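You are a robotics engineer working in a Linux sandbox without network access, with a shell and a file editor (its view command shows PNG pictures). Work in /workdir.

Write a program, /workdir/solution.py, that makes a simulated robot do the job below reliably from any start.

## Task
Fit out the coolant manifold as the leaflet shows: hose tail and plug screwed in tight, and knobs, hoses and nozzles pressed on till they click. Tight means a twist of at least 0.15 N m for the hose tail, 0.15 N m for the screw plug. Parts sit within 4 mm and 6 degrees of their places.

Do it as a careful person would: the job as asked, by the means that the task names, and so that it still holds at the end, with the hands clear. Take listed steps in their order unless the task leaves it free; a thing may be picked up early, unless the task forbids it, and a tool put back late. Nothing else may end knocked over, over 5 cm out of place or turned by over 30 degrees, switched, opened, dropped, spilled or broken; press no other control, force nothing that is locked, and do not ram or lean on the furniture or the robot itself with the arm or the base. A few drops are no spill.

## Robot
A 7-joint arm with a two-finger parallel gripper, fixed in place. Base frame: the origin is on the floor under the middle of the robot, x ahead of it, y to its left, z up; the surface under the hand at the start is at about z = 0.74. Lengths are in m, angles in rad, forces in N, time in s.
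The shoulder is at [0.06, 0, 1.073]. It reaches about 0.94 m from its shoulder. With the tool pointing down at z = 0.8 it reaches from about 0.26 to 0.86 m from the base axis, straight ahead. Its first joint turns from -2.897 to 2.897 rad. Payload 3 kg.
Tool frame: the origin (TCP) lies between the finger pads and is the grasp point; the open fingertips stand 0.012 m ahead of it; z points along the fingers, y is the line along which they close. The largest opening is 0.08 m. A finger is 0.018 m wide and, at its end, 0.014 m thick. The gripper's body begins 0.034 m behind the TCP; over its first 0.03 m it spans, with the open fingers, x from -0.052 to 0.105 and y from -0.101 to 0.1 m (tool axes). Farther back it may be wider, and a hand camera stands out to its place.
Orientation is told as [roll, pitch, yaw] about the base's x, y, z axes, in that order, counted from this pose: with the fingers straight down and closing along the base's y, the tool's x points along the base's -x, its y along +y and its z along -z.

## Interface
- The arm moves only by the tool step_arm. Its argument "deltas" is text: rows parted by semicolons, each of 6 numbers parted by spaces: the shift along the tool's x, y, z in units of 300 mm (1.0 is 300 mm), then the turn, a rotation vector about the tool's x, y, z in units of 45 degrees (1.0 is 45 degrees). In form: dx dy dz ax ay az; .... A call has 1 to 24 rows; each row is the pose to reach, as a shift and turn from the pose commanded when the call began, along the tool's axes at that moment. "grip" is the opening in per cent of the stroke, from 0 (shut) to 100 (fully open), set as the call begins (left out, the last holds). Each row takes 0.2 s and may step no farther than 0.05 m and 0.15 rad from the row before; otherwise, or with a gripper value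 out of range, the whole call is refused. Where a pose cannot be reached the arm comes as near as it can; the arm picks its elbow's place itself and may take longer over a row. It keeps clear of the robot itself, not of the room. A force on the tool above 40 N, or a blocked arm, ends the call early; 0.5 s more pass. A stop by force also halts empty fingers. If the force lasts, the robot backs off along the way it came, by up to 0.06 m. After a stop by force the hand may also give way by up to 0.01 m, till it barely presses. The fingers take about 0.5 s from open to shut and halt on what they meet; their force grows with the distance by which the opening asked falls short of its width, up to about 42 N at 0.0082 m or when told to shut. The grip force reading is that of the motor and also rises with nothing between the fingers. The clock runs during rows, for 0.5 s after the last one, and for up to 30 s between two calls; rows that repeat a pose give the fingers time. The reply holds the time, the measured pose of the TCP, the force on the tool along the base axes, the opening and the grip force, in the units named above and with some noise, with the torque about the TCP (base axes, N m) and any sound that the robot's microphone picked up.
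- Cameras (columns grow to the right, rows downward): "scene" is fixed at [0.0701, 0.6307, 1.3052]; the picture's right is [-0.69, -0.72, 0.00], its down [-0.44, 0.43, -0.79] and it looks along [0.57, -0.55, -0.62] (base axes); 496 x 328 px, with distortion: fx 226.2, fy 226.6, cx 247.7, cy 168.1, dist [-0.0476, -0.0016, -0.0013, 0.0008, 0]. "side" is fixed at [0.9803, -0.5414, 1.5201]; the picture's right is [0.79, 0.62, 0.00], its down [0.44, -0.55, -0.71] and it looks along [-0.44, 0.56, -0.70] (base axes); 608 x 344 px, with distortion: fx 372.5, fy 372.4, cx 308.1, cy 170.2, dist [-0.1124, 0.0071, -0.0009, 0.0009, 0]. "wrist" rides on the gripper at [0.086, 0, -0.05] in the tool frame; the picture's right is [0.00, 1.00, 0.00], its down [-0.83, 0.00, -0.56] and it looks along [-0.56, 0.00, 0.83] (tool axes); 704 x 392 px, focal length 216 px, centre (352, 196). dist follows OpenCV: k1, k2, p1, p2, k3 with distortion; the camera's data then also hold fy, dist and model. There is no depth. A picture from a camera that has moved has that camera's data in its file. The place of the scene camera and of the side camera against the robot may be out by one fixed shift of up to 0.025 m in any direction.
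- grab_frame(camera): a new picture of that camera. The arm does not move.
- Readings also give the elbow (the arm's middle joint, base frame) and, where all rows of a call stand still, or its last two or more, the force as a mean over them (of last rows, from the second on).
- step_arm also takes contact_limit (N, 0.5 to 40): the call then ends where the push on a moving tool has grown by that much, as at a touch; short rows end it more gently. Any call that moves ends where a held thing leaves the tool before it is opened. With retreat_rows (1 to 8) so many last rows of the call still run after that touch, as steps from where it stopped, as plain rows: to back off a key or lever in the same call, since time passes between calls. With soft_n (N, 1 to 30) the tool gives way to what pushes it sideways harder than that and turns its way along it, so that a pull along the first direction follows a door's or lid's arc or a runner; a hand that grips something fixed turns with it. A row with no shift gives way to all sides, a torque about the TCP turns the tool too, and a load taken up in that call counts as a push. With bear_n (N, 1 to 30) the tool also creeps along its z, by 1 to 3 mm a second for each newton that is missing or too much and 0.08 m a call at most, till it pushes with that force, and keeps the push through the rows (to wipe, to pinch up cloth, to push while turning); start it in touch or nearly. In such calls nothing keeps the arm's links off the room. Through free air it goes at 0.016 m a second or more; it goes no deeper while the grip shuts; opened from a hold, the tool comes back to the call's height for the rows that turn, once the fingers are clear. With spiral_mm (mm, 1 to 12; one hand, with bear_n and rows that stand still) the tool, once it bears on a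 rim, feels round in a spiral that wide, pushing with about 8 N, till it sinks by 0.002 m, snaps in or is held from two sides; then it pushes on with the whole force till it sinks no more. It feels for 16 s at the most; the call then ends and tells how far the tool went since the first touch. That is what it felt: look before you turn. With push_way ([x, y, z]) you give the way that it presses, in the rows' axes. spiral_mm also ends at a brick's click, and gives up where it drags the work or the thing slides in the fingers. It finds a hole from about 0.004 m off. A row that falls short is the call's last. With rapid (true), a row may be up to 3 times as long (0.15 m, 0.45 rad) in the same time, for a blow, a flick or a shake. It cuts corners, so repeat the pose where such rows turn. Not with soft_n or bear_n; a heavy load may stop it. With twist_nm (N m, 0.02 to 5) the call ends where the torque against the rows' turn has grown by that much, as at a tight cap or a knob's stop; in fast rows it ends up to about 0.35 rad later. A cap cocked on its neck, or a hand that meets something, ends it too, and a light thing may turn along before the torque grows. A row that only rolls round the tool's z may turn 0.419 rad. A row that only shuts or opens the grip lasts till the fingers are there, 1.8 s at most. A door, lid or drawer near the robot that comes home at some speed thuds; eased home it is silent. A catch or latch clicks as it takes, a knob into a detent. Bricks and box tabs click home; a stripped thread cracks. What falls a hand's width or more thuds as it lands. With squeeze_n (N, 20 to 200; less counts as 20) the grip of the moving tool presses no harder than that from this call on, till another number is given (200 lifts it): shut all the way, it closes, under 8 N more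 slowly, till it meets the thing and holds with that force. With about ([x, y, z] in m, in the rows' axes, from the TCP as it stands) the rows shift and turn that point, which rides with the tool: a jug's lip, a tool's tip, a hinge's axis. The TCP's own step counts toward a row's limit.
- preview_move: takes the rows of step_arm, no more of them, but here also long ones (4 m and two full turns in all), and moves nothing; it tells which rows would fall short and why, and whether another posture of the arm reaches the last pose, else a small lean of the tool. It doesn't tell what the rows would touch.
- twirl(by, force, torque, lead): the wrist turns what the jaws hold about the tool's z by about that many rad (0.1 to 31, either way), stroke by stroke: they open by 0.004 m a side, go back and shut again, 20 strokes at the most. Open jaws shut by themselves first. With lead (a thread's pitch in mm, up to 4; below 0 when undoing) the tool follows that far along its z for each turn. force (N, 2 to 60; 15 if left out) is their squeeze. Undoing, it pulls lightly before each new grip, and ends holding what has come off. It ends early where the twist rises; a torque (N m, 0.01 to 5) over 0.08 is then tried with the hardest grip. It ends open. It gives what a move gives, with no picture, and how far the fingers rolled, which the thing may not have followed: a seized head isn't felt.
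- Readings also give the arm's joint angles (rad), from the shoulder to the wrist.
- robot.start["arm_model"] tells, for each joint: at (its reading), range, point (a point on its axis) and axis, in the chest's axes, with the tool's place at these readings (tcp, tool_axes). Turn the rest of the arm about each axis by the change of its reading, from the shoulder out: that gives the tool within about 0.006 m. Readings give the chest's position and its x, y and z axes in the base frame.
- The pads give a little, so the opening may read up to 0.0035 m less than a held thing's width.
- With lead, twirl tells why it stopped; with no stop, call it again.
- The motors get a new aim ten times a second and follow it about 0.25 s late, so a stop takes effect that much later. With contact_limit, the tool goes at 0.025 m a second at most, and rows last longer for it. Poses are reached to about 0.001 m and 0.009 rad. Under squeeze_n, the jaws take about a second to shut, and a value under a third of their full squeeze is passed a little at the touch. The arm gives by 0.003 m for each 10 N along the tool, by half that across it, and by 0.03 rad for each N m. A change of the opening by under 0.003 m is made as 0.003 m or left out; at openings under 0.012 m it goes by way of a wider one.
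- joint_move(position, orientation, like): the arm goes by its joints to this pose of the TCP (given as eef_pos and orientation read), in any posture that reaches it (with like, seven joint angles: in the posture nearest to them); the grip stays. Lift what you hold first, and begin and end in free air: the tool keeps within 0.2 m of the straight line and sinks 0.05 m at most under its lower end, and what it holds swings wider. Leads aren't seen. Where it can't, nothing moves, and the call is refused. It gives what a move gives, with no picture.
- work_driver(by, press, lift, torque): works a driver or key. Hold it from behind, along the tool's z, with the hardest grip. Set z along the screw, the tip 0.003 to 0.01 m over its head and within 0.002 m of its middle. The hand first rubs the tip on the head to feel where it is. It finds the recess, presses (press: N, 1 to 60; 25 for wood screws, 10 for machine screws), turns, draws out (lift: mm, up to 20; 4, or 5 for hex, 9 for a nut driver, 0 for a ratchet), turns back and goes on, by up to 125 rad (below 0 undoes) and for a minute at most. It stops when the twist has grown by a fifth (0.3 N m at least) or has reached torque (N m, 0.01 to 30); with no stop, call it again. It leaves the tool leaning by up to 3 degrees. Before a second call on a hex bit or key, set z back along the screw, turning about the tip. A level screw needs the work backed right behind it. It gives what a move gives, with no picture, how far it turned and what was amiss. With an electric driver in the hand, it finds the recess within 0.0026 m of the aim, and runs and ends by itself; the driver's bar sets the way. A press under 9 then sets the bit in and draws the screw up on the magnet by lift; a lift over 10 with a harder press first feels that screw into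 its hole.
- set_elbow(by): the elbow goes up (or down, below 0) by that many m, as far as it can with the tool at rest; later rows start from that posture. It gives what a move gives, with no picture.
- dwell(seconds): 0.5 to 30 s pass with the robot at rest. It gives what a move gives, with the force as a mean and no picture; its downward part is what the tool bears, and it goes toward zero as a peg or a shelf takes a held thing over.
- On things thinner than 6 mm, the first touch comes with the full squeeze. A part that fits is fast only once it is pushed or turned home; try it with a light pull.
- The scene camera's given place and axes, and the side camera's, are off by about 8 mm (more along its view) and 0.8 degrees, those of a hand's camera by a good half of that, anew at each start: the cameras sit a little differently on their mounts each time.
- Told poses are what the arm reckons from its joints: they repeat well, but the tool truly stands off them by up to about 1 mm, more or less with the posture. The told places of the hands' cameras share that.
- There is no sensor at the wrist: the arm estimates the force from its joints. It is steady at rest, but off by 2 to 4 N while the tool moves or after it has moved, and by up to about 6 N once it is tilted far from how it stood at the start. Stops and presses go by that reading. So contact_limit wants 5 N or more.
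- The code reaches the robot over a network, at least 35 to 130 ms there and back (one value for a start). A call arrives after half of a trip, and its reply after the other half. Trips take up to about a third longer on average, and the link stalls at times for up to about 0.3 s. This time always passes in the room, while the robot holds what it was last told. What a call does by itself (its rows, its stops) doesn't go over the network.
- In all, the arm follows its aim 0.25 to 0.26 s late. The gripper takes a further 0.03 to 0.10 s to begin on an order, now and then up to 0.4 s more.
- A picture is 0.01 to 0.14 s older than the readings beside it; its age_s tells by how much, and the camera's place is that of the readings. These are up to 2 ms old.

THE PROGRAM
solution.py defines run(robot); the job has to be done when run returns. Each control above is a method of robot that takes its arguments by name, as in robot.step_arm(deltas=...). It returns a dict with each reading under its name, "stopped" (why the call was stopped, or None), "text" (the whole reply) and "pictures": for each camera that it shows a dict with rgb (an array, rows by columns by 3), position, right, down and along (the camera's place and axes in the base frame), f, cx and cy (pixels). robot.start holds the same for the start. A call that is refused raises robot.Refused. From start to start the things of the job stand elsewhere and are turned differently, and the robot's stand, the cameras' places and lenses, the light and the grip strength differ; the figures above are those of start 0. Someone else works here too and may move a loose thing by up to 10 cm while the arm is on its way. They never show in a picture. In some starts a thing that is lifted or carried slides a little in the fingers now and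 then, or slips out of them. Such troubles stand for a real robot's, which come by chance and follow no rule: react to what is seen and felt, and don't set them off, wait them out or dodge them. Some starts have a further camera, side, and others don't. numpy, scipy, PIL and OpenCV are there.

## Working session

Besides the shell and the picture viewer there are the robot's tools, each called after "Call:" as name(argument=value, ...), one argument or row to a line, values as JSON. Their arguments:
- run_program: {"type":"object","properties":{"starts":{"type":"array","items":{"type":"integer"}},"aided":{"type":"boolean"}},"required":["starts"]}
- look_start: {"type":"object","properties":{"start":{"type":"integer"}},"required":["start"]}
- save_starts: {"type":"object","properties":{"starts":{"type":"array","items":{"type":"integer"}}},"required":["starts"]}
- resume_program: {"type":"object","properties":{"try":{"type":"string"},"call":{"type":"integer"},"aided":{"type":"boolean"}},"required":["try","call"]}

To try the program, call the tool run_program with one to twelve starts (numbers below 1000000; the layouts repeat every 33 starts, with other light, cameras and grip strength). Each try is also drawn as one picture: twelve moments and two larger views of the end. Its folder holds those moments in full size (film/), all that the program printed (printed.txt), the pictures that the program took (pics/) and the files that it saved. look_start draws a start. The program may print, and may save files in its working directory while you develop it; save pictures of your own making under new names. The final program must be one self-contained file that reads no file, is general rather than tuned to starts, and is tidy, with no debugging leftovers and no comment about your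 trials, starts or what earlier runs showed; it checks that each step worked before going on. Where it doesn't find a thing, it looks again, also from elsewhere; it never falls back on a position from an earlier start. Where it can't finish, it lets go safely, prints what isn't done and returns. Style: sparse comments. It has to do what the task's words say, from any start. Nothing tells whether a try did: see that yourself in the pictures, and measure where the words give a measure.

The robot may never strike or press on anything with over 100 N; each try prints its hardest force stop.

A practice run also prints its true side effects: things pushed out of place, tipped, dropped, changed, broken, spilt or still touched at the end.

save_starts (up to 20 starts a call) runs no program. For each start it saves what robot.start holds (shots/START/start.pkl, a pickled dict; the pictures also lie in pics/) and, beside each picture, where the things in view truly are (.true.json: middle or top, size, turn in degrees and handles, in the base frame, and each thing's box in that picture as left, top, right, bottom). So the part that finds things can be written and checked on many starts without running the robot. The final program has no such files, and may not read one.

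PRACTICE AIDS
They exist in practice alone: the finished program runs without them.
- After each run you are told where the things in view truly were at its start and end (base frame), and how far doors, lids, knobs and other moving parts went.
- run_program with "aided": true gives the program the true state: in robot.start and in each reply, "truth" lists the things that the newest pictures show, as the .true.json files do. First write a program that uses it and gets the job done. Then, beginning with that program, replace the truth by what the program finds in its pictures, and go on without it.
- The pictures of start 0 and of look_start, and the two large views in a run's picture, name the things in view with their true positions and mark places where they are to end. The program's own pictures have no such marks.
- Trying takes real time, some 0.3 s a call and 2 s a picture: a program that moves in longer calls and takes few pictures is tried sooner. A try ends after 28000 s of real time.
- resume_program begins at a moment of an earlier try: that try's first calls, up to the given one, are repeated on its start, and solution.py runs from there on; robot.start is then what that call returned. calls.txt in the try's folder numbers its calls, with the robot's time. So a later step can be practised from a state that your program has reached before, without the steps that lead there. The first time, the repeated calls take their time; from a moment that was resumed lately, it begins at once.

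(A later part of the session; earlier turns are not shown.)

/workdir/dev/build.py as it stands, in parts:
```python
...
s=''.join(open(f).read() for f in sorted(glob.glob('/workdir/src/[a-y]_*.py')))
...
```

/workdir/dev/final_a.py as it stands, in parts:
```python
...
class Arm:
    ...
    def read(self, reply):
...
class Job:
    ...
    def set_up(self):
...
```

```bash
cd /workdir; cat src/f_plan.py src/z_run.py; sed -n 1,250p src/g_job.py
```

```text
# ---------------------------------------------------------------- choosing grips

PITCHES = np.arange(-55, 70.1, 2.5) * DEG
PITCHED = np.array([pose(R=facing(0, pitch)) for pitch in PITCHES])
SPINS = np.array([pose(R=turn(Z * yaw)) for yaw in np.arange(24) * 15 * DEG])
NEEDED_ROOM = np.array([1, 1, 2.5]) * MM


class Grip:
    """A way to take a thing: the hand's pose, the thing's pose in it, and the jaws' widths.

    seat: the thing's pose when fitted with this grip, if it can be; rough: only good for carrying;
    doubt: how much lower the thing may hang than is thought.
    """

    def __init__(self, T, held, width, opening, merit, rough=False):
        self.T, self.width, self.opening, self.merit, self.rough = T, width, opening, merit, rough
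        self.held = self.planned = held
        self.seat, self.gap, self.doubt = None, width, 0


def comfort(room):
    """A merit for the three kinds of room; minus infinity where one is too small."""
    merit = np.minimum(room, (.003, .005, .015)) @ (2, 2, 1) / MM
    return np.where((room >= NEEDED_ROOM).all(-1), merit, -np.inf)


def approach_comfort(obstacles, poses, opening):
    merit = comfort(obstacles.room(poses, opening))
    for lift in (.015, .035):
        good = np.isfinite(merit)
        if good.any():
            merit[good] = np.minimum(merit[good], comfort(obstacles.room(shifted(poses[good], lift * Z), opening)))
    return merit


def clears_own_part(thing, grip):
    """Whether the open hand comes down, and the fingers close, without meeting the thing elsewhere."""
    above = np.array([shifted(grip.T, lift * MM * Z) for lift in (0, 5, 10, 20)])
    return (hand(grip.width + 2 * MM).distance(apply(inv(grip.T), thing.skin)).min() > 0
            and hand(grip.opening).distance(apply(inv(above), thing.skin)).min() > 0)


def reachable(arm, T):
    return arm.posture(T) is not None and arm.posture(shifted(T, .04 * Z)) is not None


def tried(thing, poses):
    """For each pose, how often the hand has had trouble with the thing when turned about like that."""
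    alike = [(R * poses[:, :3, :3]).sum((1, 2)) > 1 + 2 * np.cos(20 * DEG) for R in thing.failed]
    return sum(alike, np.zeros(len(poses)))


def fitting_grip(arm, obstacles, thing, seat):
    """The best grip with which an upright thing can go straight on its seat, or None."""
    shape, best, most = thing.shape, None, -np.inf
    if tilt_of(thing.T) > 12 * DEG:
        return None
    spins = SPINS[[6, 18]] if shape is FLAT else SPINS
    for pitch in np.array([0] if shape.screw else [0, -6, 6, -12, 12, -18, 18, -25, 25, 32, 40, 48]) * DEG:
        if most > 28 - 20 * abs(pitch):
            break
        G = pose(shape.hold * Z, facing(0, pitch))
        picks, places = thing.T @ spins @ G, seat @ spins @ G
        at_seat = approach_comfort(obstacles, places, shape.width + .008) - 8 * tried(thing, places)
        at_seat[[not (np.isfinite(merit) and reachable(arm, T)) for T, merit in zip(places, at_seat)]] = -np.inf
        for spare, cost in ((.013, 0), (.007, 4)):
            at_pick = approach_comfort(obstacles, picks, shape.width + spare) - 8 * tried(thing, picks)
            for i in np.nonzero(np.isfinite(at_pick))[0]:
                j = i if shape is BENT else at_seat.argmax()
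                ahead = min(picks[i, :3, 3] @ -picks[i, :3, 0], 0) + min(places[j, :3, 3] @ -places[j, :3, 0], 0)
                merit = min(at_pick[i], at_seat[j]) + .1 * at_pick[i] + 3 * ahead - 20 * abs(pitch) - cost
                grip = Grip(picks[i], inv(spins[i] @ G), shape.width, shape.width + spare, merit)
                if merit > most and clears_own_part(thing, grip) and reachable(arm, picks[i]):
                    most, best = merit, grip
                    best.seat = seat @ spins[j] @ inv(spins[i])
    return best


@lru_cache(None)
def side_grips(shape):
    """Poses of the hand in the shape's frame that close along its y, with width and merit."""
    grips = []
    for low, high, width in shape.zones:
        zone = np.outer(np.linspace(low, high, 20), Z)
        for height, pitch in product(np.linspace(low + .004, high - .004, 3), np.arange(-180, 180, 5) * DEG):
            for x, z in product((-5, 0, 5), (0, 3, 6, 8.5)):
                G = pose(height * Z, facing(0, pitch)) @ pose((-x * MM, 0, -z * MM))
                line = apply(inv(G), zone) / MM
                length = ((np.abs(line[:, 0]) < 8) & (line[:, 2] > -6) & (line[:, 2] < 11)).mean() * (high - low) / MM
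                if length > 6.5:
                    grips.append((G, width, min(length, 12) - .3 * abs(x) - .4 * max(z - 3, 0)))
    return tuple(map(np.array, zip(*grips)))


def square_grips(thing):
    """Poses of the hand in the thing's frame that close across its axis and about level."""
    up = thing.T[2, :3]
    G, width, merit = side_grips(thing.shape)
    if abs(up[2]) > .97:
        spins, costs = SPINS, np.zeros(len(SPINS))
    else:
        rolls = np.array([0, -8, 8, 180, 172, 188]) * DEG
        spins = np.array([pose(R=turn(Z * (heading(up) + roll))) for roll in rolls])
        costs = np.array([0, 5, 5, 0, 5, 5])
    return (spins[:, None] @ G).reshape(-1, 4, 4), np.tile(width, len(spins)), (merit - costs[:, None]).ravel()


def slant_grips(thing):
    """Poses of the hand in the thing's frame that close on its bulk from any side, only to carry it."""
    return slants(thing.shape, tuple(thing.T[:3, :3].ravel()))


@lru_cache(8)
def slants(shape, rotation):
    own, grips = pose(R=np.reshape(rotation, (3, 3))), []
    skin = apply(own, shape.fine_skin[norm(shape.fine_skin - shape.bulk) < .05] - shape.bulk)
    for yaw, pitch in product(np.arange(0, 360, 10) * DEG, np.arange(-35, 51, 5) * DEG):
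        R = facing(yaw, pitch)
        local = skin @ R / MM
        for across in (-5, 0, 5):
            x, y, z = local[np.abs(local[:, 0] - across) < 9].T
            for back in (0, 3, 6, 8, 10):
                pads, reached = z + back < 12.5, z + back < 10
                if reached.any() and np.ptp(y[reached]) > np.ptp(y) - 2.5:
                    low, high = y[pads].min(), y[pads].max()
                    skew = abs(x[pads & (y < low + .5)].mean() - x[pads & (y > high - .5)].mean()) / (high - low + 1)
                    if skew < .5 and high - low < 60:
                        T = pose(shape.bulk) @ own.T @ pose(R @ (across, (low + high) / 2, -back) * MM, R)
                        grips.append((T, np.ceil(high - low) * MM, -10 * skew - .3 * abs(across) - .6 * back))
    return tuple(map(np.array, zip(*grips))) if grips else (np.zeros((0, 4, 4)), np.zeros(0), np.zeros(0))


def setting_down(shape, G, width, tilt_now, ledge):
    """For each grip the best pitch of the hand at which to put the shape down, and its merit.

    On the rim of a tray (ledge) the hand's body can hang lower than on the table.
    """
    tilt = np.arccos(np.clip(G[:, 2, :3] @ PITCHED[:, 2, :3].T, -1, 1))
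    merit = np.full(tilt.shape, -np.inf)
    slack = min(12 * DEG, .011 / shape.height)
    for rest, worth in ((np.pi, 0), (shape.lying, 60), (0, 120)):
        if rest < tilt_now + .5:
            near = np.abs(tilt - rest) < slack
            merit[near] = worth - 1.2 * np.abs(tilt - rest)[near] / DEG
    k, p = np.nonzero(np.isfinite(merit))
    up = np.einsum('kij,kj->ki', G[k, :3, :3], PITCHED[p, 2, :3])
    ups, which = np.unique(up.round(3), axis=0, return_inverse=True)
    lowest = (ups @ shape.hull.T).min(1)[which.ravel()] - (up * G[k, :3, 3]).sum(1)
    heights = apply(PITCHED, hand(width.max() + .008).corners.reshape(-1, 3))[..., 2]
    heights[:, 8 * FINGER_BOXES:] += ledge * (LEDGE - 2 * MM)
    room = heights.min(1)[p] - lowest
    merit[k, p] += np.where(room < 1.2 * MM, -np.inf, 2 * np.minimum(room, .003) / MM - 3 * np.abs(PITCHES[p]))
    return PITCHES[merit.argmax(1)], merit.max(1) - 20 * ledge


def handling_grip(arm, obstacles, thing, kind):
    """The grip of that kind that brings a thing nearest to standing upright, or None."""
    G, width, merit = kind(thing)
    poses = thing.T @ G
    good = poses[:, 2, 2] < -.5
    for w in np.unique(width):
        some = good & (width == w)
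        good[some] = apply(poses[some], hand(w + .007).corners.reshape(-1, 3))[..., 2].min(1) > obstacles.table + MM
    G, width, merit, poses = G[good], width[good], merit[good], poses[good]
    if not good.any():
        return None
    rough = kind is slant_grips
    progress = 0 if rough else np.maximum(*[setting_down(thing.shape, G, width, tilt_of(thing.T), ledge)[1]
                                            for ledge in (False, True)])
    merit = merit + progress - 3 * np.arccos(np.minimum(-poses[:, 2, 2], 1)) - 8 * tried(thing, poses)
    best, most, reach, hopeless = None, -np.inf, {}, set()
    for k in np.argsort(-merit):
        if merit[k] + 31 <= most or not np.isfinite(merit[k]):
            break
        key = np.round(poses[k, :3, :3] + 2, 3).tobytes()
        for spare, cost in ((.013, 0), (.007, 4)):
            if key in hopeless:
                break
            room = obstacles.room(poses[[k]], width[k] + spare)[0]
            if room[2] < -.015 and rough:
                hopeless.add(key)
            if room[2] < NEEDED_ROOM[2]:
                break
            if merit[k] + comfort(room) - cost <= most:
                continue
            if key not in reach:
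                reach[key] = reachable(arm, poses[k])
            total = merit[k] + approach_comfort(obstacles, poses[[k]], width[k] + spare)[0] - cost
            grip = Grip(poses[k], inv(G[k]), width[k], width[k] + spare, total, rough)
            if not reach[key]:
                hopeless.add(key)
            elif total > most and clears_own_part(thing, grip):
                most, best = total, grip
    return best


def any_grip(arm, obstacles, thing):
    return handling_grip(arm, obstacles, thing, square_grips) or handling_grip(arm, obstacles, thing, slant_grips)


def next_grip(arm, obstacles, thing, seat):
    return fitting_grip(arm, obstacles, thing, seat) or any_grip(arm, obstacles, thing)


def presses(arm, obstacles, thing):
    """Poses of the shut hand with its fingertips on top of a thing, the best first."""
    skin, bulk = apply(thing.T, thing.shape.fine_skin), apply(thing.T, thing.shape.bulk)[0]
    top = np.r_[bulk[:2], skin[norm((skin - bulk)[:, :2]) < .008, 2].max()]
    poses = []
    for yaw, pitch, roll in product(range(0, 360, 10), range(-35, 46, 10), (0, -15, 15, -28, 28)):
        R = facing(yaw * DEG, pitch * DEG) @ turn(X * roll * DEG)
        tips = hand(0).corners[:FINGER_BOXES].reshape(-1, 3) @ R.T
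        poses.append(pose(top - tips[tips[:, 2] < tips[:, 2].min() + 2 * MM].mean(0), R))
    poses = np.array(poses)
    merit = approach_comfort(obstacles, shifted(poses, -2 * MM * Z), 0) - 8 * tried(thing, poses)
    merit -= 20 * np.abs(poses[:, 2, 1]) + 12 * poses[:, 2, 2]
    ranked = [poses[k] for k in np.argsort(-merit) if np.isfinite(merit[k])]
    return list(islice((T for T in ranked if reachable(arm, T)), 60))


def plan_drag(arm, bench, thing):
    """A pose that presses on a thing, and a shift that takes the thing to where it can be gripped."""
    obstacles = bench.obstacles(thing)
    poses, shifts, options = presses(arm, obstacles, thing), [], []

    def gaps(shift):
        skin = thing.skin + shift + 3 * MM * Z
        return np.array([obstacles.solids.distance(skin).min(), obstacles.tree.query(skin)[0].min()])

    def passes(T, way):
        room = obstacles.room(shifted(np.array([T] * len(way)), way - 2 * MM * Z), 0)
        return np.isfinite(comfort(room)).all() and reachable(arm, shifted(T, way[-1]))

    needed = np.minimum(gaps(0), 2 * MM) - 1.5 * MM
    for angle, length in product(np.arange(16) * np.pi / 8, (.025, .05, .08)):
        way = np.linspace(0, length, 7)[1:, None] * (turn(Z * angle) @ X)
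        x, y, _ = apply(inv(bench.frame), thing.middle + way[-1])[0]
        if x > -.25 and abs(y) < .52 and all((gaps(shift) > needed).all() for shift in way):
            shifts.append((300 * min(gaps(way[-1]).min(), .04) - 100 * x, way))
    for openness, way in sorted(shifts, key=first, reverse=True):
        T = next((T for T in poses if passes(T, way)), None)
        if T is not None:
            grip = any_grip(arm, obstacles, Thing(thing.shape, shifted(thing.T, way[-1])))
            options.append((openness + (100 + grip.merit if grip else 0), T, way[-1]))
            if (grip and grip.merit > 18) or len(options) > 13:
                break
    if not options:
        raise Trouble(f'the {thing.shape.name} cannot be gripped where it is')
    return max(options, key=first)[1:]


def run(robot):
    job = Job(robot)
    for phase in (job.work, job.withdraw):
        try:
            phase()
        except Exception as error:
            print(f'Stopped: {error}')
    missing = [step.shape.name for step in job.todo]
    print('Not fitted: ' + ', '.join(missing) if missing else 'The manifold is fitted out.')


# ---------------------------------------------------------------- the job

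class Job:
    def __init__(self, robot):
        self.robot, self.arm, self.eye = robot, Arm(robot), Eye(robot.start)
        self.bench = None
        self.thing = self.grip = None
        self.todo = list(STEPS)
        self.stale = False

    # ---- getting about

    def look(self):
        picture = self.robot.grab_frame(camera='wrist')['pictures']['wrist']
        return View(self.eye, picture, self.arm.T[:3, 3], self.arm.gap)

    def route(self, goal, obstacles, margin):
        """Legs up, across and down to goal that keep the margin, or None."""
        arm, bench = self.arm, self.bench
        q = arm.posture(goal)
        if q is None:
            return None
        load = apply(self.grip.held, self.thing.shape.skin) if self.grip else None
        if self.grip and self.grip.doubt:
            load = np.r_[load, load - self.grip.doubt * arm.T[2, :3]]
        start, yaws = arm.T, (arm.yaw, unwound(goal, q))
        lowest = min(start[2, 3], goal[2, 3])
        for level, back in product(np.arange(lowest, bench.table + .42, .025), (None, .0, .08, .16)):
            a, b = (shifted(T, Z * max(level - T[2, 3], 0)) for T in (start, goal))
            stops = [(a, yaws[0]), (b, yaws[1])]
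            if back is not None:
                if level < bench.table + .12:
                    continue
                for k, (T, yaw) in enumerate(list(stops)):
                    inward = T[:3, 3] - back * bench.frame[:3, 0]
                    inward[:2] *= np.clip(norm(inward[:2]), .42, .72) / norm(inward[:2])
                    stops.insert(1 + k, (pose(inward, facing(yaw)), yaw))
            across = np.concatenate([leg(p, r, u, v) for (p, u), (r, v) in zip(stops, stops[1:])])
            checked = np.concatenate([[a]] + [leg(p, r, u, v, .012) for (p, u), (r, v) in zip(stops, stops[1:])])
            if obstacles.clearance(checked, arm.gap, load) < margin:
                continue
            legs = [leg(start, a, yaws[0], yaws[0]), across, leg(b, goal, yaws[1], yaws[1])]
            if arm.can_follow(np.concatenate(legs), q):
                lengths = (a[2, 3] - start[2, 3], 1, b[2, 3] - goal[2, 3])
                return [part for part, length in zip(legs, lengths) if length > MM]
        return None

    def go(self, goal):
        if not self.grip:
            self.arm.raise_elbow()
        obstacles = self.bench.obstacles(self.thing if self.grip else None)
        legs = self.route(goal, obstacles, .014) or self.route(goal, obstacles, .005)
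        for poses in legs or ():
            self.arm.follow(poses)
        return bool(legs)

    def travel(self, goal):
        if not self.go(goal):
            raise Trouble('there is no free way')

    @property
    def home(self):
        return pose(self.bench.at(-.18, 0, .3), facing(heading(self.bench.frame[:3, 0])))

    def untangle(self):
        """Frees an arm that has got into a posture from which no route leads home."""
        arm, home = self.arm, self.home
        if self.route(home, self.bench.obstacles(self.thing if self.grip else None), -1):
            return
        for _ in range(12):
            if arm.T[2, 3] < home[2, 3] and not arm.stopped:
                arm.nudge(.04 * Z)
        if arm.T[2, 3] > home[2, 3] - .08:
            arm.rearrange(home)

    def viewpoints(self, target, height, count, thing=None):
        """Poses from which the camera sees target from well different sides."""
        obstacles, others = self.bench.obstacles(), self.bench.obstacles(thing)
        ahead = heading(self.bench.frame[:3, 0])
        options = []
        yaws, pitches = np.arange(-100, 181, 20) * DEG, np.array([-24, -12, 0, 14]) * DEG
        for yaw, pitch, rise in product(yaws, pitches, (0, .03, .07)):
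            R = facing(ahead + yaw, pitch)
            for back in (0, .05, .1):
                T = pose(target - (height + rise) * R[:, 2] - back * target / norm(target[:2]) * (1, 1, 0), R)
                options.append((T, abs(yaw) / 25 + abs(pitch) / 3 + 3 * rise + 3 * back))
        chosen, sides = [], []
        while options and len(chosen) < count:
            rays = np.array([apply(T, CAMERA[:3, 3])[0] - target for T, _ in options])
            rays /= norm(rays)[:, None]
            spread = np.arccos(np.clip(rays @ np.array(sides).T, -1, 1)).min(1) if sides else np.zeros(len(rays))
            for k in np.argsort([cost for _, cost in options] - np.minimum(spread, .9)):
                T = options[k][0]
                options[k] = None
                x, y, z = apply(inv(T @ CAMERA), target)[0]
                if (abs(x) < z and -.6 * z < y < .2 * z and obstacles.clearance(T[None], FULL_GAP) > .018
                        and not others.blocks_sight(apply(T, CAMERA[:3, 3])[0], target)
                        and self.arm.posture(T) is not None):
                    chosen.append(T)
                    sides.append(rays[k])
                    break
            options = [option for option in options if option]
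        return sorted(chosen, key=lambda T: abs(unwound(T, self.arm.posture(T)) - self.arm.yaw))

    def views_from(self, poses):
        views = []
        if self.arm.gap < FULL_GAP - .005:
            self.arm.grip(FULL_GAP)
        for T in poses:
            if self.go(T):
                views.append(self.look())
        return views

    # ---- finding things

    def find_manifold(self):
        view = self.look()
        height = max(self.arm.T[2, 3], ROUGH_TABLE + .3)
        for azimuth in np.array([0, 25, 50, 75, -25, -50, -75, 0]) * DEG:
            frame = spot_manifold(view, ROUGH_TABLE)
            if frame is not None:
                return frame, view
            there = pose(turn(Z * azimuth) @ (.42, 0, height), facing(azimuth))
            self.arm.move(pose(self.arm.T[:3, 3] * (1, 1, 0) + height * Z, self.arm.T[:3, :3]), grip=100)
            self.arm.move(there)
            view = self.look()
        raise Trouble('the manifold was not found')

    def place_leaflet(self, views):
        rim = np.array([self.bench.at(.16, y) for y in np.linspace(-.25, .25, 11)])
        views = sorted(views, key=lambda view: -view.sees(rim).sum())[:6]
        leaflet, score = spot_leaflet(views, self.bench.frame)
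        if score > .3:
            self.bench.leaflet = leaflet

    def calibrate(self, views, reaches):
        """Fits the manifold's pose and the camera's mount together."""
        bench = self.bench
        views = [view for view in views if norm(view.camera[:3, 3] - bench.frame[:3, 3]) < .42]
        spread = [.01, .01, .01, 1e-5, 1e-5, .03]
        bench.frame = fit(FITTING_GROUPS, bench.frame, views, reaches, spread, eye=self.eye)
        bench.frame = fit(MANIFOLD_GROUPS, bench.frame, views, (2, 2, 2), spread, eye=self.eye)
        return share(agreement(FITTING_GROUPS, bench.frame, views))

    def survey_views(self, shift):
        spots = [(-.17, y, 1) for y in (-.3, 0, .3)] + [(.05, y, 2) for y in (.42, .21, 0, -.22, -.44)]
        views = []
        for x, y, count in spots:
            target = self.bench.at(x + shift, y + 2 * shift, .02)
            views += self.views_from(self.viewpoints(target, .21 + abs(shift) / 2, count))
        return views

    def survey(self, views=None):
        """Finds all parts that are still loose, from more sides if need be."""
        bench = self.bench
        wanted = [step.shape for step in self.todo]
        views = views or self.survey_views(0)
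        for shift in (.05, -.05, None):
            self.place_leaflet(views)
            if bench.find(wanted, views) or shift is None:
                break
            views = views[-13:] + self.survey_views(shift)

    def set_up(self):
        arm = self.arm
        frame, view = self.find_manifold()
        self.bench = bench = Bench(frame)
        ahead = heading(frame[:3, 0])
        views = [view]
        arm.move(pose(arm.T[:3, 3] * (1, 1, 0) + max(arm.T[2, 3], bench.table + .28) * Z, arm.T[:3, :3]), grip=100)
        for side in (1, -1):
            arm.move(pose(bench.at(-.1, .1 * side, .25), facing(ahead - .3 * side)))
            views.append(self.look())
        self.calibrate(views, (12, 10, 8, 6, 4, 3))
        self.place_leaflet(views)
        views += self.survey_views(0)
        self.calibrate(views, (8, 6, 4, 3, 2))
        self.survey(views)
        close = []
        for y, height in ((.06, .075), (-.06, .075), (0, .1)):
            close += self.views_from(self.viewpoints(bench.at(0, y, .04), height, 3))
        if self.calibrate(close + views, (6, 4, 3, 2, 2)) < .5:
            raise Trouble('the manifold does not show clearly')
        self.place_leaflet(views)
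        for thing in bench.things:
            thing.T = bench.refine(thing.shape, thing.T, bench.best_views(thing.middle, views))[0]

    def prepare(self):
        for _ in range(3):
            try:
                return self.set_up()
            except Trouble as error:
                print(error)
                self.withdraw()
                self.eye, self.bench = Eye(self.robot.start), None
        raise Trouble('the bench could not be made out')

    def confirm(self, view):
        if any(self.bench.shows_gone(thing, view) for thing in self.bench.things if not thing.seated):
            self.stale = True
            raise Trouble('something has been moved')

    def inspect(self, thing):
        """Two near views of a thing."""
        height = .075 + thing.skin[:, 2].max() - thing.middle[2]
        views = self.views_from(self.viewpoints(thing.middle, height, 2, thing))
        if len(views) < 2:
            views += self.views_from(self.viewpoints(thing.middle, height + .06, 3, thing))
        if len(views) < 2:
            raise Trouble(f'the {thing.shape.name} cannot be looked at')
        return views

    def locate(self, thing):
        """Measures where a loose thing is now; gives the views used."""
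        views = self.inspect(thing)
        found = self.bench.find_again(thing, views)
        if found:
            thing.T = found.T
        for view in views:
            self.confirm(view)
        if not found:
            self.stale = True
            raise Trouble(f'the {thing.shape.name} is not where it was')
        return views

    # ---- handling

    def take(self, thing, grip, views):
        """Shuts the fingers on a thing, after a last look from just above it."""
        arm, shape = self.arm, thing.shape
        arm.grip(grip.opening)
        self.travel(shifted(grip.T, Z * (thing.skin[:, 2].max() + .018 - fingertips(grip.T, grip.opening))))
        view = self.look()
        self.confirm(view)
        T, counts = self.bench.refine(shape, thing.T, views + [view])
        shift = (apply(T, shape.middle)[0] - thing.middle) * (1, 1, 0)
        if norm(shift) > .003 or (counts[-1, 0] < .35 * counts[-1, 1] and len(thing.failed) < 2):
            raise Trouble(f'the {shape.name} has shifted')
        goal = shifted(grip.T, shift)
        arm.settle(shifted(goal, Z * (arm.T[2, 3] - goal[2, 3])))
        arm.move(shifted(goal, .003 * Z), step=.005, contact_limit=9)
        arm.move(goal)
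        arm.settle(goal)
        arm.grip(0)
        self.thing, self.grip = thing, grip
        grip.held, grip.gap = pose((inv(arm.T) @ goal)[:3, 3] * (1, 0, 1)) @ grip.held, arm.gap
        self.check_grip()
```

```bash
cd /workdir; sed -n 251,700p src/g_job.py
```

```text
    def lift(self):
        """Raises the held thing; if it slides far in the fingers, it is put back."""
        before = inv(self.grip.held)[:3, 3]
        self.arm.move(shifted(self.arm.T, .03 * Z), step=.01)
        self.look_in_hand()
        slide = norm(inv(self.grip.held)[:3, 3] - before)
        if slide > .012:
            self.set_down(shifted(self.arm.T, min(slide - .03, 0) * Z))
            raise Trouble(f'the {self.thing.shape.name} stayed behind')

    def holding(self):
        return self.grip is not None and self.arm.gap > .003

    def check_grip(self):
        if not self.holding():
            raise Trouble(f'the {self.thing.shape.name} is not in the hand')

    def look_in_hand(self):
        """Measures how the held thing sits between the fingers."""
        self.check_grip()
        grip, shape, view = self.grip, self.thing.shape, self.look()
        spout_in_sight = shape is BENT and grip.held[0, 1] < -.3
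        spins = (shape is TAIL or spout_in_sight) and abs(grip.held[2, 2]) > .95

        def fitted(held, freedom=.12):
            spread = [.0015, .0004, .002, freedom / 10, freedom, .15 if spins else freedom / 10]
            T = fit(group(shape), view.tool @ held, [view], (8, 6, 4, 3, 2, 2), spread, None, view.tool[:3, :3],
                    inv(held)[:3, 3])
            hits, total = agreement(group(shape), T, [view])[0]
            return inv(view.tool) @ T, hits / (total + 20)

        changes = [SPINS[[1, -1]] if spins else [],
                   [pose(-slide * view.tool[2, :3]) for slide in np.arange(.004, min(shape.height, .042), .005)],
                   [pose(R=turn(Y * tilt * DEG)) for tilt in (7, -7, 18, -18, 35, -35)]]
        best, most = fitted(grip.held)
        most += .05
        for options in changes:
            if most > .72 and abs(self.arm.gap - grip.gap) < 1.5 * MM:
                break
            for found, score in [fitted(change @ (best if most > .4 else grip.held)) for change in options]:
                if score > most + .05:
                    best, most = found, score
        # A lean too small to measure counts as none.
        lean = swing(best[:3, 2], grip.planned[:3, 2])
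        if norm(lean) < min(3 * DEG, MM / norm(best[:3, 3])):
            best = fitted(pose(R=turn(lean)) @ best, 1e-4)[0]
        grip.doubt = shape.height * (most <= .3)
        if not grip.doubt:
            grip.held, grip.gap = best, self.arm.gap

    def feel_down(self, goal, point, limit, step=1.2 * MM, zero=None):
        """Lowers the hand toward goal till it pushes with limit or a part clicks; keeps the push straight."""
        arm = self.arm
        target, clicks = apply(goal, point)[0], arm.clicks
        if zero is None:
            arm.nudge(-.5 * MM * Z)
            zero = arm.force
        for _ in range(60):
            load, error = arm.force - zero, target - apply(arm.T, point)[0]
            if load[2] > limit or arm.clicks > clicks or arm.stopped or error[2] > 2.5 * MM:
                break
            sideways = norm(load[:2])
            shift = .3 * MM * load[:2] * max(1 - 1.2 / (sideways + 1e-9), 0) + .5 * error[:2] * (sideways < 2.5)
            rotation = turn_of(goal[:3, :3] @ arm.T[:3, :3].T)
            arm.nudge(np.r_[shift, -step * (1 + .4 * (load[2] > 4))], .5 * rotation * (norm(rotation) > .008))
        return zero

    def ease(self, zero):
        """Takes the load off the tool."""
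        arm = self.arm
        if arm.stopped:
            arm.nudge()
        for _ in range(7):
            load = arm.force - zero
            if norm(load) < 2:
                break
            load *= min(1, 14 / norm(load))
            radial = arm.T[:3, 3] * (1, 1, 0) / norm(arm.T[:2, 3])
            arm.nudge(MM * (.35 * load + .1 * load[2] * Z + .15 * (load[2] * radial + load @ radial * Z)))

    def release_width(self, T):
        """An opening with which the fingers, rising from T, pass the held thing."""
        passing = apply(self.grip.held, self.thing.shape.skin) - np.arange(0, .06, .004)[:, None, None] * T[2, :3]
        openings = np.minimum(self.arm.gap + np.array([.009, .016, .028, .04]), FULL_GAP)
        return max(openings, key=lambda gap: min(hand(gap).distance(passing)[..., :FINGER_BOXES].min(), .002))

    def let_go(self):
        """Opens the fingers and lifts them off the thing."""
        arm, thing = self.arm, self.thing
        thing.T = arm.T @ self.grip.held
        opening, self.grip = self.release_width(arm.T), None
        arm.grip(opening)
        self.rise_from(thing)

    def rise_from(self, thing):
        arm = self.arm
        arm.move(shifted(arm.T, Z * max(thing.skin[:, 2].max() + .02 - fingertips(arm.T, arm.gap), .02)), step=.01)

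    def resting_pitch(self, ledge):
        """The hand's pitch at which the held thing is best set down, and its merit."""
        grip = self.grip
        pitches, merit = setting_down(self.thing.shape, inv(grip.held)[None], np.array([grip.width]), np.pi, ledge)
        if np.isfinite(merit[0]) and not grip.rough:
            return pitches[0], merit[0]
        return np.arcsin(grip.T[2, 0]), -np.inf

    def over(self, spot, yaw, pitch=None):
        """The hand's pose with the held thing set down at spot."""
        if pitch is None:
            pitch = self.resting_pitch(self.bench.support(spot[None])[0] > spot[2] + .01)[0]
        R = facing(yaw, pitch) @ self.grip.held[:3, :3]
        return self.bench.laid(self.thing.shape, R, spot) @ inv(self.grip.held)

    def places(self):
        """Free spots with a yaw of the hand, those first from which the held thing is best taken again."""
        arm, bench, shape = self.arm, self.bench, self.thing.shape
        obstacles = bench.obstacles(self.thing)
        spots = [bench.at(x, y) for x in (-.16, -.2, -.24) for y in np.arange(-.25, .26, .05)]
        spots.sort(key=lambda spot: abs(norm(spot[:2]) - .5) + .1 * norm(spot - arm.T[:3, 3])
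                   - 3 * min(obstacles.tree.query(spot)[0], .13))
        batches = [(some, 30, .02) for some in np.split(np.array(spots), 11)]
        if self.resting_pitch(True)[1] > self.resting_pitch(False)[1]:
            rims = [bench.at(-.05, side * y) for side in (-1, 1) for y in (.218, .267, .332, .382)]
            batches.insert(0, (rims, 15, 0))
        for some, step, margin in batches:
            options = []
            for spot in some:
                yaws = heading(spot) + np.arange(0, 360, step) * DEG
                goals = np.array([self.over(spot, yaw) for yaw in yaws])
                room = obstacles.room(goals, self.release_width(goals[0]))
                merits = np.zeros(len(yaws))
                for k, T in enumerate(goals @ self.grip.held):
                    if tilt_of(T) > .5:
                        thing = Thing(shape, bench.laid(shape, toppled(shape, T[:3, :3]), spot))
                        grip = handling_grip(arm, obstacles, thing, square_grips)
                        merits[k] = grip.merit if grip else 0
                merits += (np.roll(merits, 1) + np.roll(merits, -1)) / 2 - 3 * np.abs(wrap(yaws - heading(spot) - .7))
                merits += np.minimum(room[:, 2], .02) / MM + 100 * min(obstacles.tree.query(spot)[0], .06)
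                for yaw, goal, merit, (_, beside, around) in zip(yaws, goals, merits, room):
                    above = shifted(goal, .025 * Z)
                    if (beside > max(margin, MM) and around > 0 and reachable(arm, goal)
                            and obstacles.clearance(above[None], arm.gap) > max(.8 * margin, .01)
                            and obstacles.tree.query(apply(goal @ self.grip.held, shape.skin))[0].min() > .008):
                        options.append((merit, spot, yaw))
            yield from (option[1:] for option in sorted(options, key=lambda option: -option[0])[:8])

    def set_down(self, goal):
        """Lowers the held thing till it stands, which it should at goal, and lets go."""
        arm = self.arm
        spare = self.bench.obstacles(self.thing).room(goal[None], self.release_width(goal))[0].min()
        zero = self.feel_down(shifted(goal, .007 * Z), np.zeros(3), 4.5, 2.5 * MM)
        self.ease(self.feel_down(shifted(goal, -np.clip(spare, 0, .006) * Z), np.zeros(3), 4.5, zero=zero))
        self.let_go()

    def put_down(self):
        """Sets the held thing down in the open, as near to upright as the grip allows."""
        thing = self.thing
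        for spot, yaw in self.places():
            if self.go(shifted(self.over(spot, yaw), (.025 + self.grip.doubt) * Z)):
                break
        else:
            raise Trouble('there is no free place on the table')
        self.look_in_hand()
        goal = self.over(spot, yaw)
        if goal[:3, 2] @ self.arm.T[:3, 2] < np.cos(15 * DEG):
            goal = self.over(spot, yaw, np.arcsin(self.arm.T[2, 0]))
        height = max(self.arm.T[2, 3], goal[2, 3] + .02)
        self.arm.move(shifted(goal, (height - goal[2, 3]) * Z))
        if height > goal[2, 3] + .03 and self.arm.lower_to(goal[2, 3] + .02):
            self.let_go()
        else:
            self.set_down(goal)
        thing.T = self.bench.laid(thing.shape, toppled(thing.shape, thing.T[:3, :3]), thing.middle)

    # ---- fitting

    def bring_over(self, seat):
        """Holds the thing just over its seat; gives the hand's pose with the thing home."""
        arm, shape, grip = self.arm, self.thing.shape, self.grip
        self.travel(shifted(seat @ inv(grip.held), Z * (shape.entry + .02)))
        self.look_in_hand()
        goal, foot = seat @ inv(grip.held), grip.held[:3, 3]
        room = self.bench.obstacles(self.thing).room(np.array([goal, shifted(goal, Z * shape.entry)]), arm.gap + .008)
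        askew = norm(turn_of(grip.planned[:3, :3].T @ grip.held[:3, :3]))
        fussy = shape.screw and len(self.thing.failed) < 4
        if (askew > (4 if fussy else 20) * DEG or (fussy and norm(foot[:2]) > .0025) or arm.posture(goal) is None
                or not -.0075 < arm.gap - grip.width < .004 or (room < NEEDED_ROOM - 1.5 * MM).any()):
            raise Trouble(f'the {shape.name} has slid in the fingers')
        arm.move(shifted(goal, Z * (shape.entry + .012)), step=.01)
        arm.settle(shifted(goal, Z * (shape.entry + .012)), foot)
        arm.move(shifted(goal, Z * (shape.entry + .002)), step=.005)
        return goal

    def feel_round(self, zero):
        self.ease(zero)
        self.arm.nudge(bear_n=9, spiral_mm=4, push_way=list(-Z @ self.arm.T[:3, :3]))
        self.arm.nudge()

    def stroke_start(self):
        """Where the hand is to begin short strokes round a screw; None if it has room to go all round."""
        arm = self.arm
        poses = pose(arm.T[:3, 3]) @ SPINS @ pose(R=facing(0))
        room = self.bench.obstacles(self.thing).room(poses, arm.gap + .008)[:, 2]
        if room.min() > 2 * MM:
            return None
        room[[arm.posture(T) is None for T in poses]] = -1
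        room = np.min([np.roll(room, k) for k in range(5)], 0)
        near = np.abs(wrap(np.arange(len(poses)) * 15 * DEG - arm.yaw)) < 90 * DEG
        return poses[np.argmax(room + near)]

    def tighten(self, level):
        """Turns the screw in till the twist rises twice running, or rises and the fingers then slide round."""
        arm, start = self.arm, self.stroke_start()
        rolled, stops = 0, []
        while rolled < 50 and stops[-2:] != [True, True]:
            by = 1 if start is not None or stops[-1:] == [True] else 10
            R = facing(arm.yaw) if start is None else start[:3, :3]
            if stops:
                arm.move(pose(np.r_[self.thing.T[:2, 3], level + by * THREAD * MM / (2 * np.pi)], R))
            elif start is not None:
                arm.move(pose(arm.T[:3, 3], R))
            arm.read(self.robot.twirl(by=by, force=20 if self.thing.shape is TAIL else 35,
                                      torque=.22 if any(stops) or rolled > 30 else .3, lead=THREAD))
            stops.append('twist' in str(arm.stopped))
            rolled += by
        return any(stops)

    def unscrew(self):
        arm = self.arm
        for _ in range(2):
            arm.read(self.robot.twirl(by=-16, force=40, lead=-THREAD))
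            if arm.squeezing:
                break
        arm.grip(0)

    def screw_in(self, seat):
        arm = self.arm
        goal = self.bring_over(seat)
        self.feel_round(self.feel_down(goal, self.grip.held[:3, 3], 3.5, .8 * MM))
        self.check_grip()
        self.thing.T = arm.T @ self.grip.held
        self.grip = None
        tight = self.tighten(goal[2, 3])
        self.rise_from(self.thing)
        return tight

    def resists_pull(self, zero):
        arm = self.arm
        for _ in range(5):
            arm.nudge(.8 * MM * Z)
            if arm.force[2] - zero[2] < -4.5:
                return True
        return False

    def press_home(self, goal):
        """Pushes the held part down till it clicks; gives whether it is fast."""
        arm, foot, clicks = self.arm, self.grip.held[:3, 3], self.arm.clicks
        zero = self.feel_down(goal, foot, 9)
        left = apply(arm.T, foot)[0, 2] - apply(goal, foot)[0, 2]
        if arm.clicks == clicks and left > self.thing.shape.entry - 3 * MM:
            self.feel_round(zero)
        if arm.clicks == clicks:
            self.feel_down(shifted(goal, -2 * MM * Z), foot, 35, zero=zero)
        if arm.clicks == clicks and not arm.stopped and arm.force[2] - zero[2] > 30:
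            arm.nudge(-7 * MM * Z)
        self.ease(zero)
        fast = arm.clicks > clicks or self.resists_pull(zero)
        if fast:
            self.ease(zero)
            self.let_go()
        return fast

    def press_on(self, seat):
        for _ in range(2):
            if self.press_home(self.bring_over(seat)):
                return True
            self.lift()
        raise Trouble(f'the {self.thing.shape.name} does not click')

    def press_in_place(self, seat):
        """Straightens a held part that is on its seat already, and presses it home."""
        arm, T = self.arm, self.arm.T @ self.grip.held
        goal = turned_like(self.thing, seat) @ inv(self.grip.held)
        arm.move(shifted(goal, Z * (T[2, 3] - seat[2, 3])), step=.002)
        zero = arm.force
        if T[2, 3] > seat[2, 3] + .003 or not self.resists_pull(zero):
            return self.press_home(goal)
        self.ease(zero)
        self.let_go()
        return True

    def sits_at(self, thing, seat):
        shape = thing.shape
        thing.T = seat = turned_like(thing, seat)
        views = self.inspect(thing)
        if shape is TAIL:
            thing.T = max(thing.T @ SPINS[:4], key=lambda T: sum(view.cover(shape, T) for view in views))
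        thing.T, counts = self.bench.refine(shape, thing.T, views, (8, 6, 4, 3, 2, 2), level=False)
        off, allowed = inv(seat) @ thing.T, (6 if shape.screw or thing.tries > 3 else 4.7) * DEG
        return (share(counts) > .4 and norm(apply(off, shape.middle) - shape.middle)[0] < .004 and off[2, 3] < .0025
                and tilt_of(off) < allowed and (not shape.keyed or abs(heading(off[:3, 0])) < .75 * allowed))

    def seat_of(self, step):
        seat = self.bench.frame @ pose(np.multiply(step.foot, MM))
        if step.under:
            hose = next(thing for thing in self.bench.things if thing.shape is step.under)
            seat[:3, 3] = apply(hose.T, (step.under.height - step.under.entry) * Z)[0]
        return seat

    def is_at(self, thing, step):
        off = inv(self.seat_of(step)) @ thing.T
        return (norm(off[:2, 3]) < .005 and abs(off[2, 3]) < thing.shape.entry + .003 and tilt_of(off) < 15 * DEG
                and turned_like(thing, self.seat_of(step))[:3, 0] @ thing.T[:3, 0] > .8)

    def choose(self):
        """The step of the present picture, and the part, that are easiest to do next."""
        options = [(step, thing) for step in self.todo if step.picture == self.todo[0].picture
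                   for thing in self.bench.things if thing.shape is step.shape and not thing.seated]
        if not options:
            self.stale = True
            raise Trouble(f'the {self.todo[0].shape.name} was not found')
        merits = []
        for step, thing in options:
            if self.is_at(thing, step):
                return step, thing
        for step, thing in options:
            grip = fitting_grip(self.arm, self.bench.obstacles(thing), thing, self.seat_of(step))
            merits.append(min(grip.merit if grip else 0, 22) - 5 * thing.tries)
            if merits[-1] == 22:
                break
        return options[int(np.argmax(merits))]

    def drag(self, thing):
        """Slides a thing that cannot be gripped by pressing on it with the shut fingers."""
        arm = self.arm
        T, shift = plan_drag(arm, self.bench, thing)
        thing.failed.append(T[:3, :3])
        arm.grip(0)
        self.travel(shifted(T, Z * (thing.skin[:, 2].max() + .018 - fingertips(T, 0))))
        arm.move(shifted(T, .005 * Z), step=.005, contact_limit=9)
        arm.settle(shifted(T, .005 * Z))
        self.stale = True
        self.feel_down(shifted(T, -.004 * Z), np.zeros(3), 5)
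        arm.move(shifted(arm.T, shift), step=.004)
        self.rise_from(thing)

    def make_room(self, thing, seat):
        """Moves the loose part that keeps the hand from a thing, or else the thing itself."""
        arm, bench = self.arm, self.bench
        near = [other for other in bench.things
                if other is not thing and not other.seated and norm((other.middle - thing.middle)[:2]) < .13]
        for other in sorted(near, key=lambda other: norm(other.middle - thing.middle))[:3]:
            if next_grip(arm, bench.obstacles(thing, other), thing, seat):
                views = self.locate(other)
                grip = any_grip(arm, bench.obstacles(other), other)
                if grip:
                    self.take(other, grip, views)
                    self.lift()
                    return self.put_down()
                if tilt_of(thing.T) < .1:
                    return self.drag(other)
        self.drag(thing)

    def attempt(self):
        """One handling of a part: it is fitted, or brought to where it can be taken better."""
        step, thing = self.choose()
        shape, seat = step.shape, self.seat_of(step)
        thing.tries += 1
        views = self.locate(thing)
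        grip = next_grip(self.arm, self.bench.obstacles(thing), thing, seat)
        if grip is None:
            return self.make_room(thing, seat)
        if len(thing.failed) > 9 and tilt_of(thing.T) > .1:
            thing.failed = []
            return self.drag(thing)
        in_place = self.is_at(thing, step)
        try:
            self.take(thing, grip, views)
            if in_place and shape.screw:
                self.unscrew()
            fast = in_place and not shape.screw and self.press_in_place(seat)
            if not fast:
                self.lift()
                if grip.seat is None or in_place:
                    return self.put_down()
                fast = self.screw_in(grip.seat) if shape.screw else self.press_on(grip.seat)
        except Trouble:
            thing.failed += [grip.T[:3, :3], self.arm.T[:3, :3]]
            raise
        if not (self.sits_at(thing, seat) and fast):
            raise Trouble(f'the {shape.name} is not home')
        thing.seated = True
        self.todo.remove(step)
        print(f'{shape.name} fitted')

    def review(self):
        """Looks the finished manifold over; a part that is gone is to be fitted again."""
        bench = self.bench
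        views = self.views_from(self.viewpoints(bench.at(0, 0, .08), .2, 3))
        for step in STEPS:
            for thing in [thing for thing in bench.things if thing.shape is step.shape and self.is_at(thing, step)]:
                verdicts = [bench.shows_gone(thing, view) for view in views]
                if verdicts.count(True) > max(verdicts.count(False), 1):
                    thing.seated, self.stale = False, True
                    self.todo.append(step)

    def recover(self):
        """Gets the hand empty and clear after trouble."""
        arm = self.arm
        self.stale |= bool(arm.stopped)
        for _ in range(3):
            if arm.T[2, 3] < self.home[2, 3]:
                arm.nudge(.012 * Z)
        self.untangle()
        if self.holding():
            self.look_in_hand()
            self.put_down()
        elif self.grip:
            self.grip, self.stale = None, True
            self.bench.things.remove(self.thing)

    def work(self):
        self.prepare()
        trouble, idle = False, 0
        while self.todo and idle < 24:
            left = len(self.todo)
            try:
                if trouble:
                    self.recover()
                    trouble = False
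                if self.stale:
                    self.survey()
                    self.stale = False
                self.attempt()
                if not self.todo:
                    self.review()
            except (Trouble, ValueError, self.robot.Refused) as error:
                print(error)
                trouble = True
            idle = 0 if len(self.todo) < left else idle + 1

    def withdraw(self):
        """Sets down whatever is still held and takes the hand away from the work."""
        if self.grip:
            self.recover()
        if self.bench:
            self.travel(self.home)
```

```bash
cd /workdir; python3 - <<'E'
p='src/g_job.py'; s=open(p).read()
old="""                return self.set_up()
            except Trouble as error:"""
new="""                return self.set_up()
            except (Trouble, ValueError, self.robot.Refused) as error:"""
assert s.count(old)==1
open(p,'w').write(s.replace(old,new))
E
python3 dev/build.py ../src/z_run.py; cp solution.py dev/final_b.py; awk 'length>120' solution.py | wc -l; diff dev/final_a.py solution.py; python3 -m pyflakes solution.py 2>&1 | head; cat dev/chk.py; ls runs | tail -25
```

```text
1990 lines
0
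560a561,569
>     def encloses(self, point):
>         local = apply(inv(self.T), point)[0]
>         return norm(local[:2]) < .008 and 0 < local[2] < self.shape.height
> 
>     def overlaps(self, other):
>         """Whether both claim one place, as when a stretch of a hose is taken for a shorter hose."""
>         shared = self.encloses(other.middle) or other.encloses(self.middle)
>         return norm(self.middle - other.middle) < .012 or (shared and self.shape.colour == other.shape.colour)
> 
738c747
<             if thing.shape in missing and all(norm(thing.middle - other.middle) > .012 for other in self.things):
---
>             if thing.shape in missing and not any(map(thing.overlaps, self.things)):
823c832
<                 if thing and all(norm(thing.middle - other.middle) > .012 for other in self.things):
---
>                 if thing and not any(map(thing.overlaps, self.things)):
1018c1027,1030
<         self.rows(np.array([pose()] * 5), grip=float(np.clip(100 * gap / FULL_GAP, 0, 100)))
---
>         for _ in range(2):
>             self.rows(np.array([pose()] * 5), grip=float(np.clip(100 * gap / FULL_GAP, 0, 100)))
>             if not self.stopped:
>                 break
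1464c1476
<             except Trouble as error:
---
>             except (Trouble, ValueError, self.robot.Refused) as error:
python3.13: No module named pyflakes
# summary of trouble in runs: chk.py RUNGLOB
import sys,glob,re
for d in sorted(glob.glob('/workdir/runs/'+sys.argv[1]+'/log.txt')):
    print('==',d.split('/')[-2])
    for l in open(d):
        if re.search(r'!!|DROP|DRAG|REARR|raised|missing \[.+\]|passed its limit|sits False|pull',l) and 'forced drop' not in l and 'was stopped' not in l or 'left the tool' in l and '~' in l or 'as was asked' in l and '~' in l:
            print(re.sub(r'the commanded.*|\(the readings.*','',l.rstrip())[:int(sys.argv[2]) if len(sys.argv)>2 else 130])
024_start20
024_start21
024_start22
024_start23
025_start24
025_start25
025_start26
025_start27
026_start28
026_start29
026_start30
026_start31
026_start32
027_start20
028_start20
029_start25
030_start29
031_start29
032_start25
033_start150871
033_start268430
033_start391552
033_start40213
033_start512909
033_start77125
```

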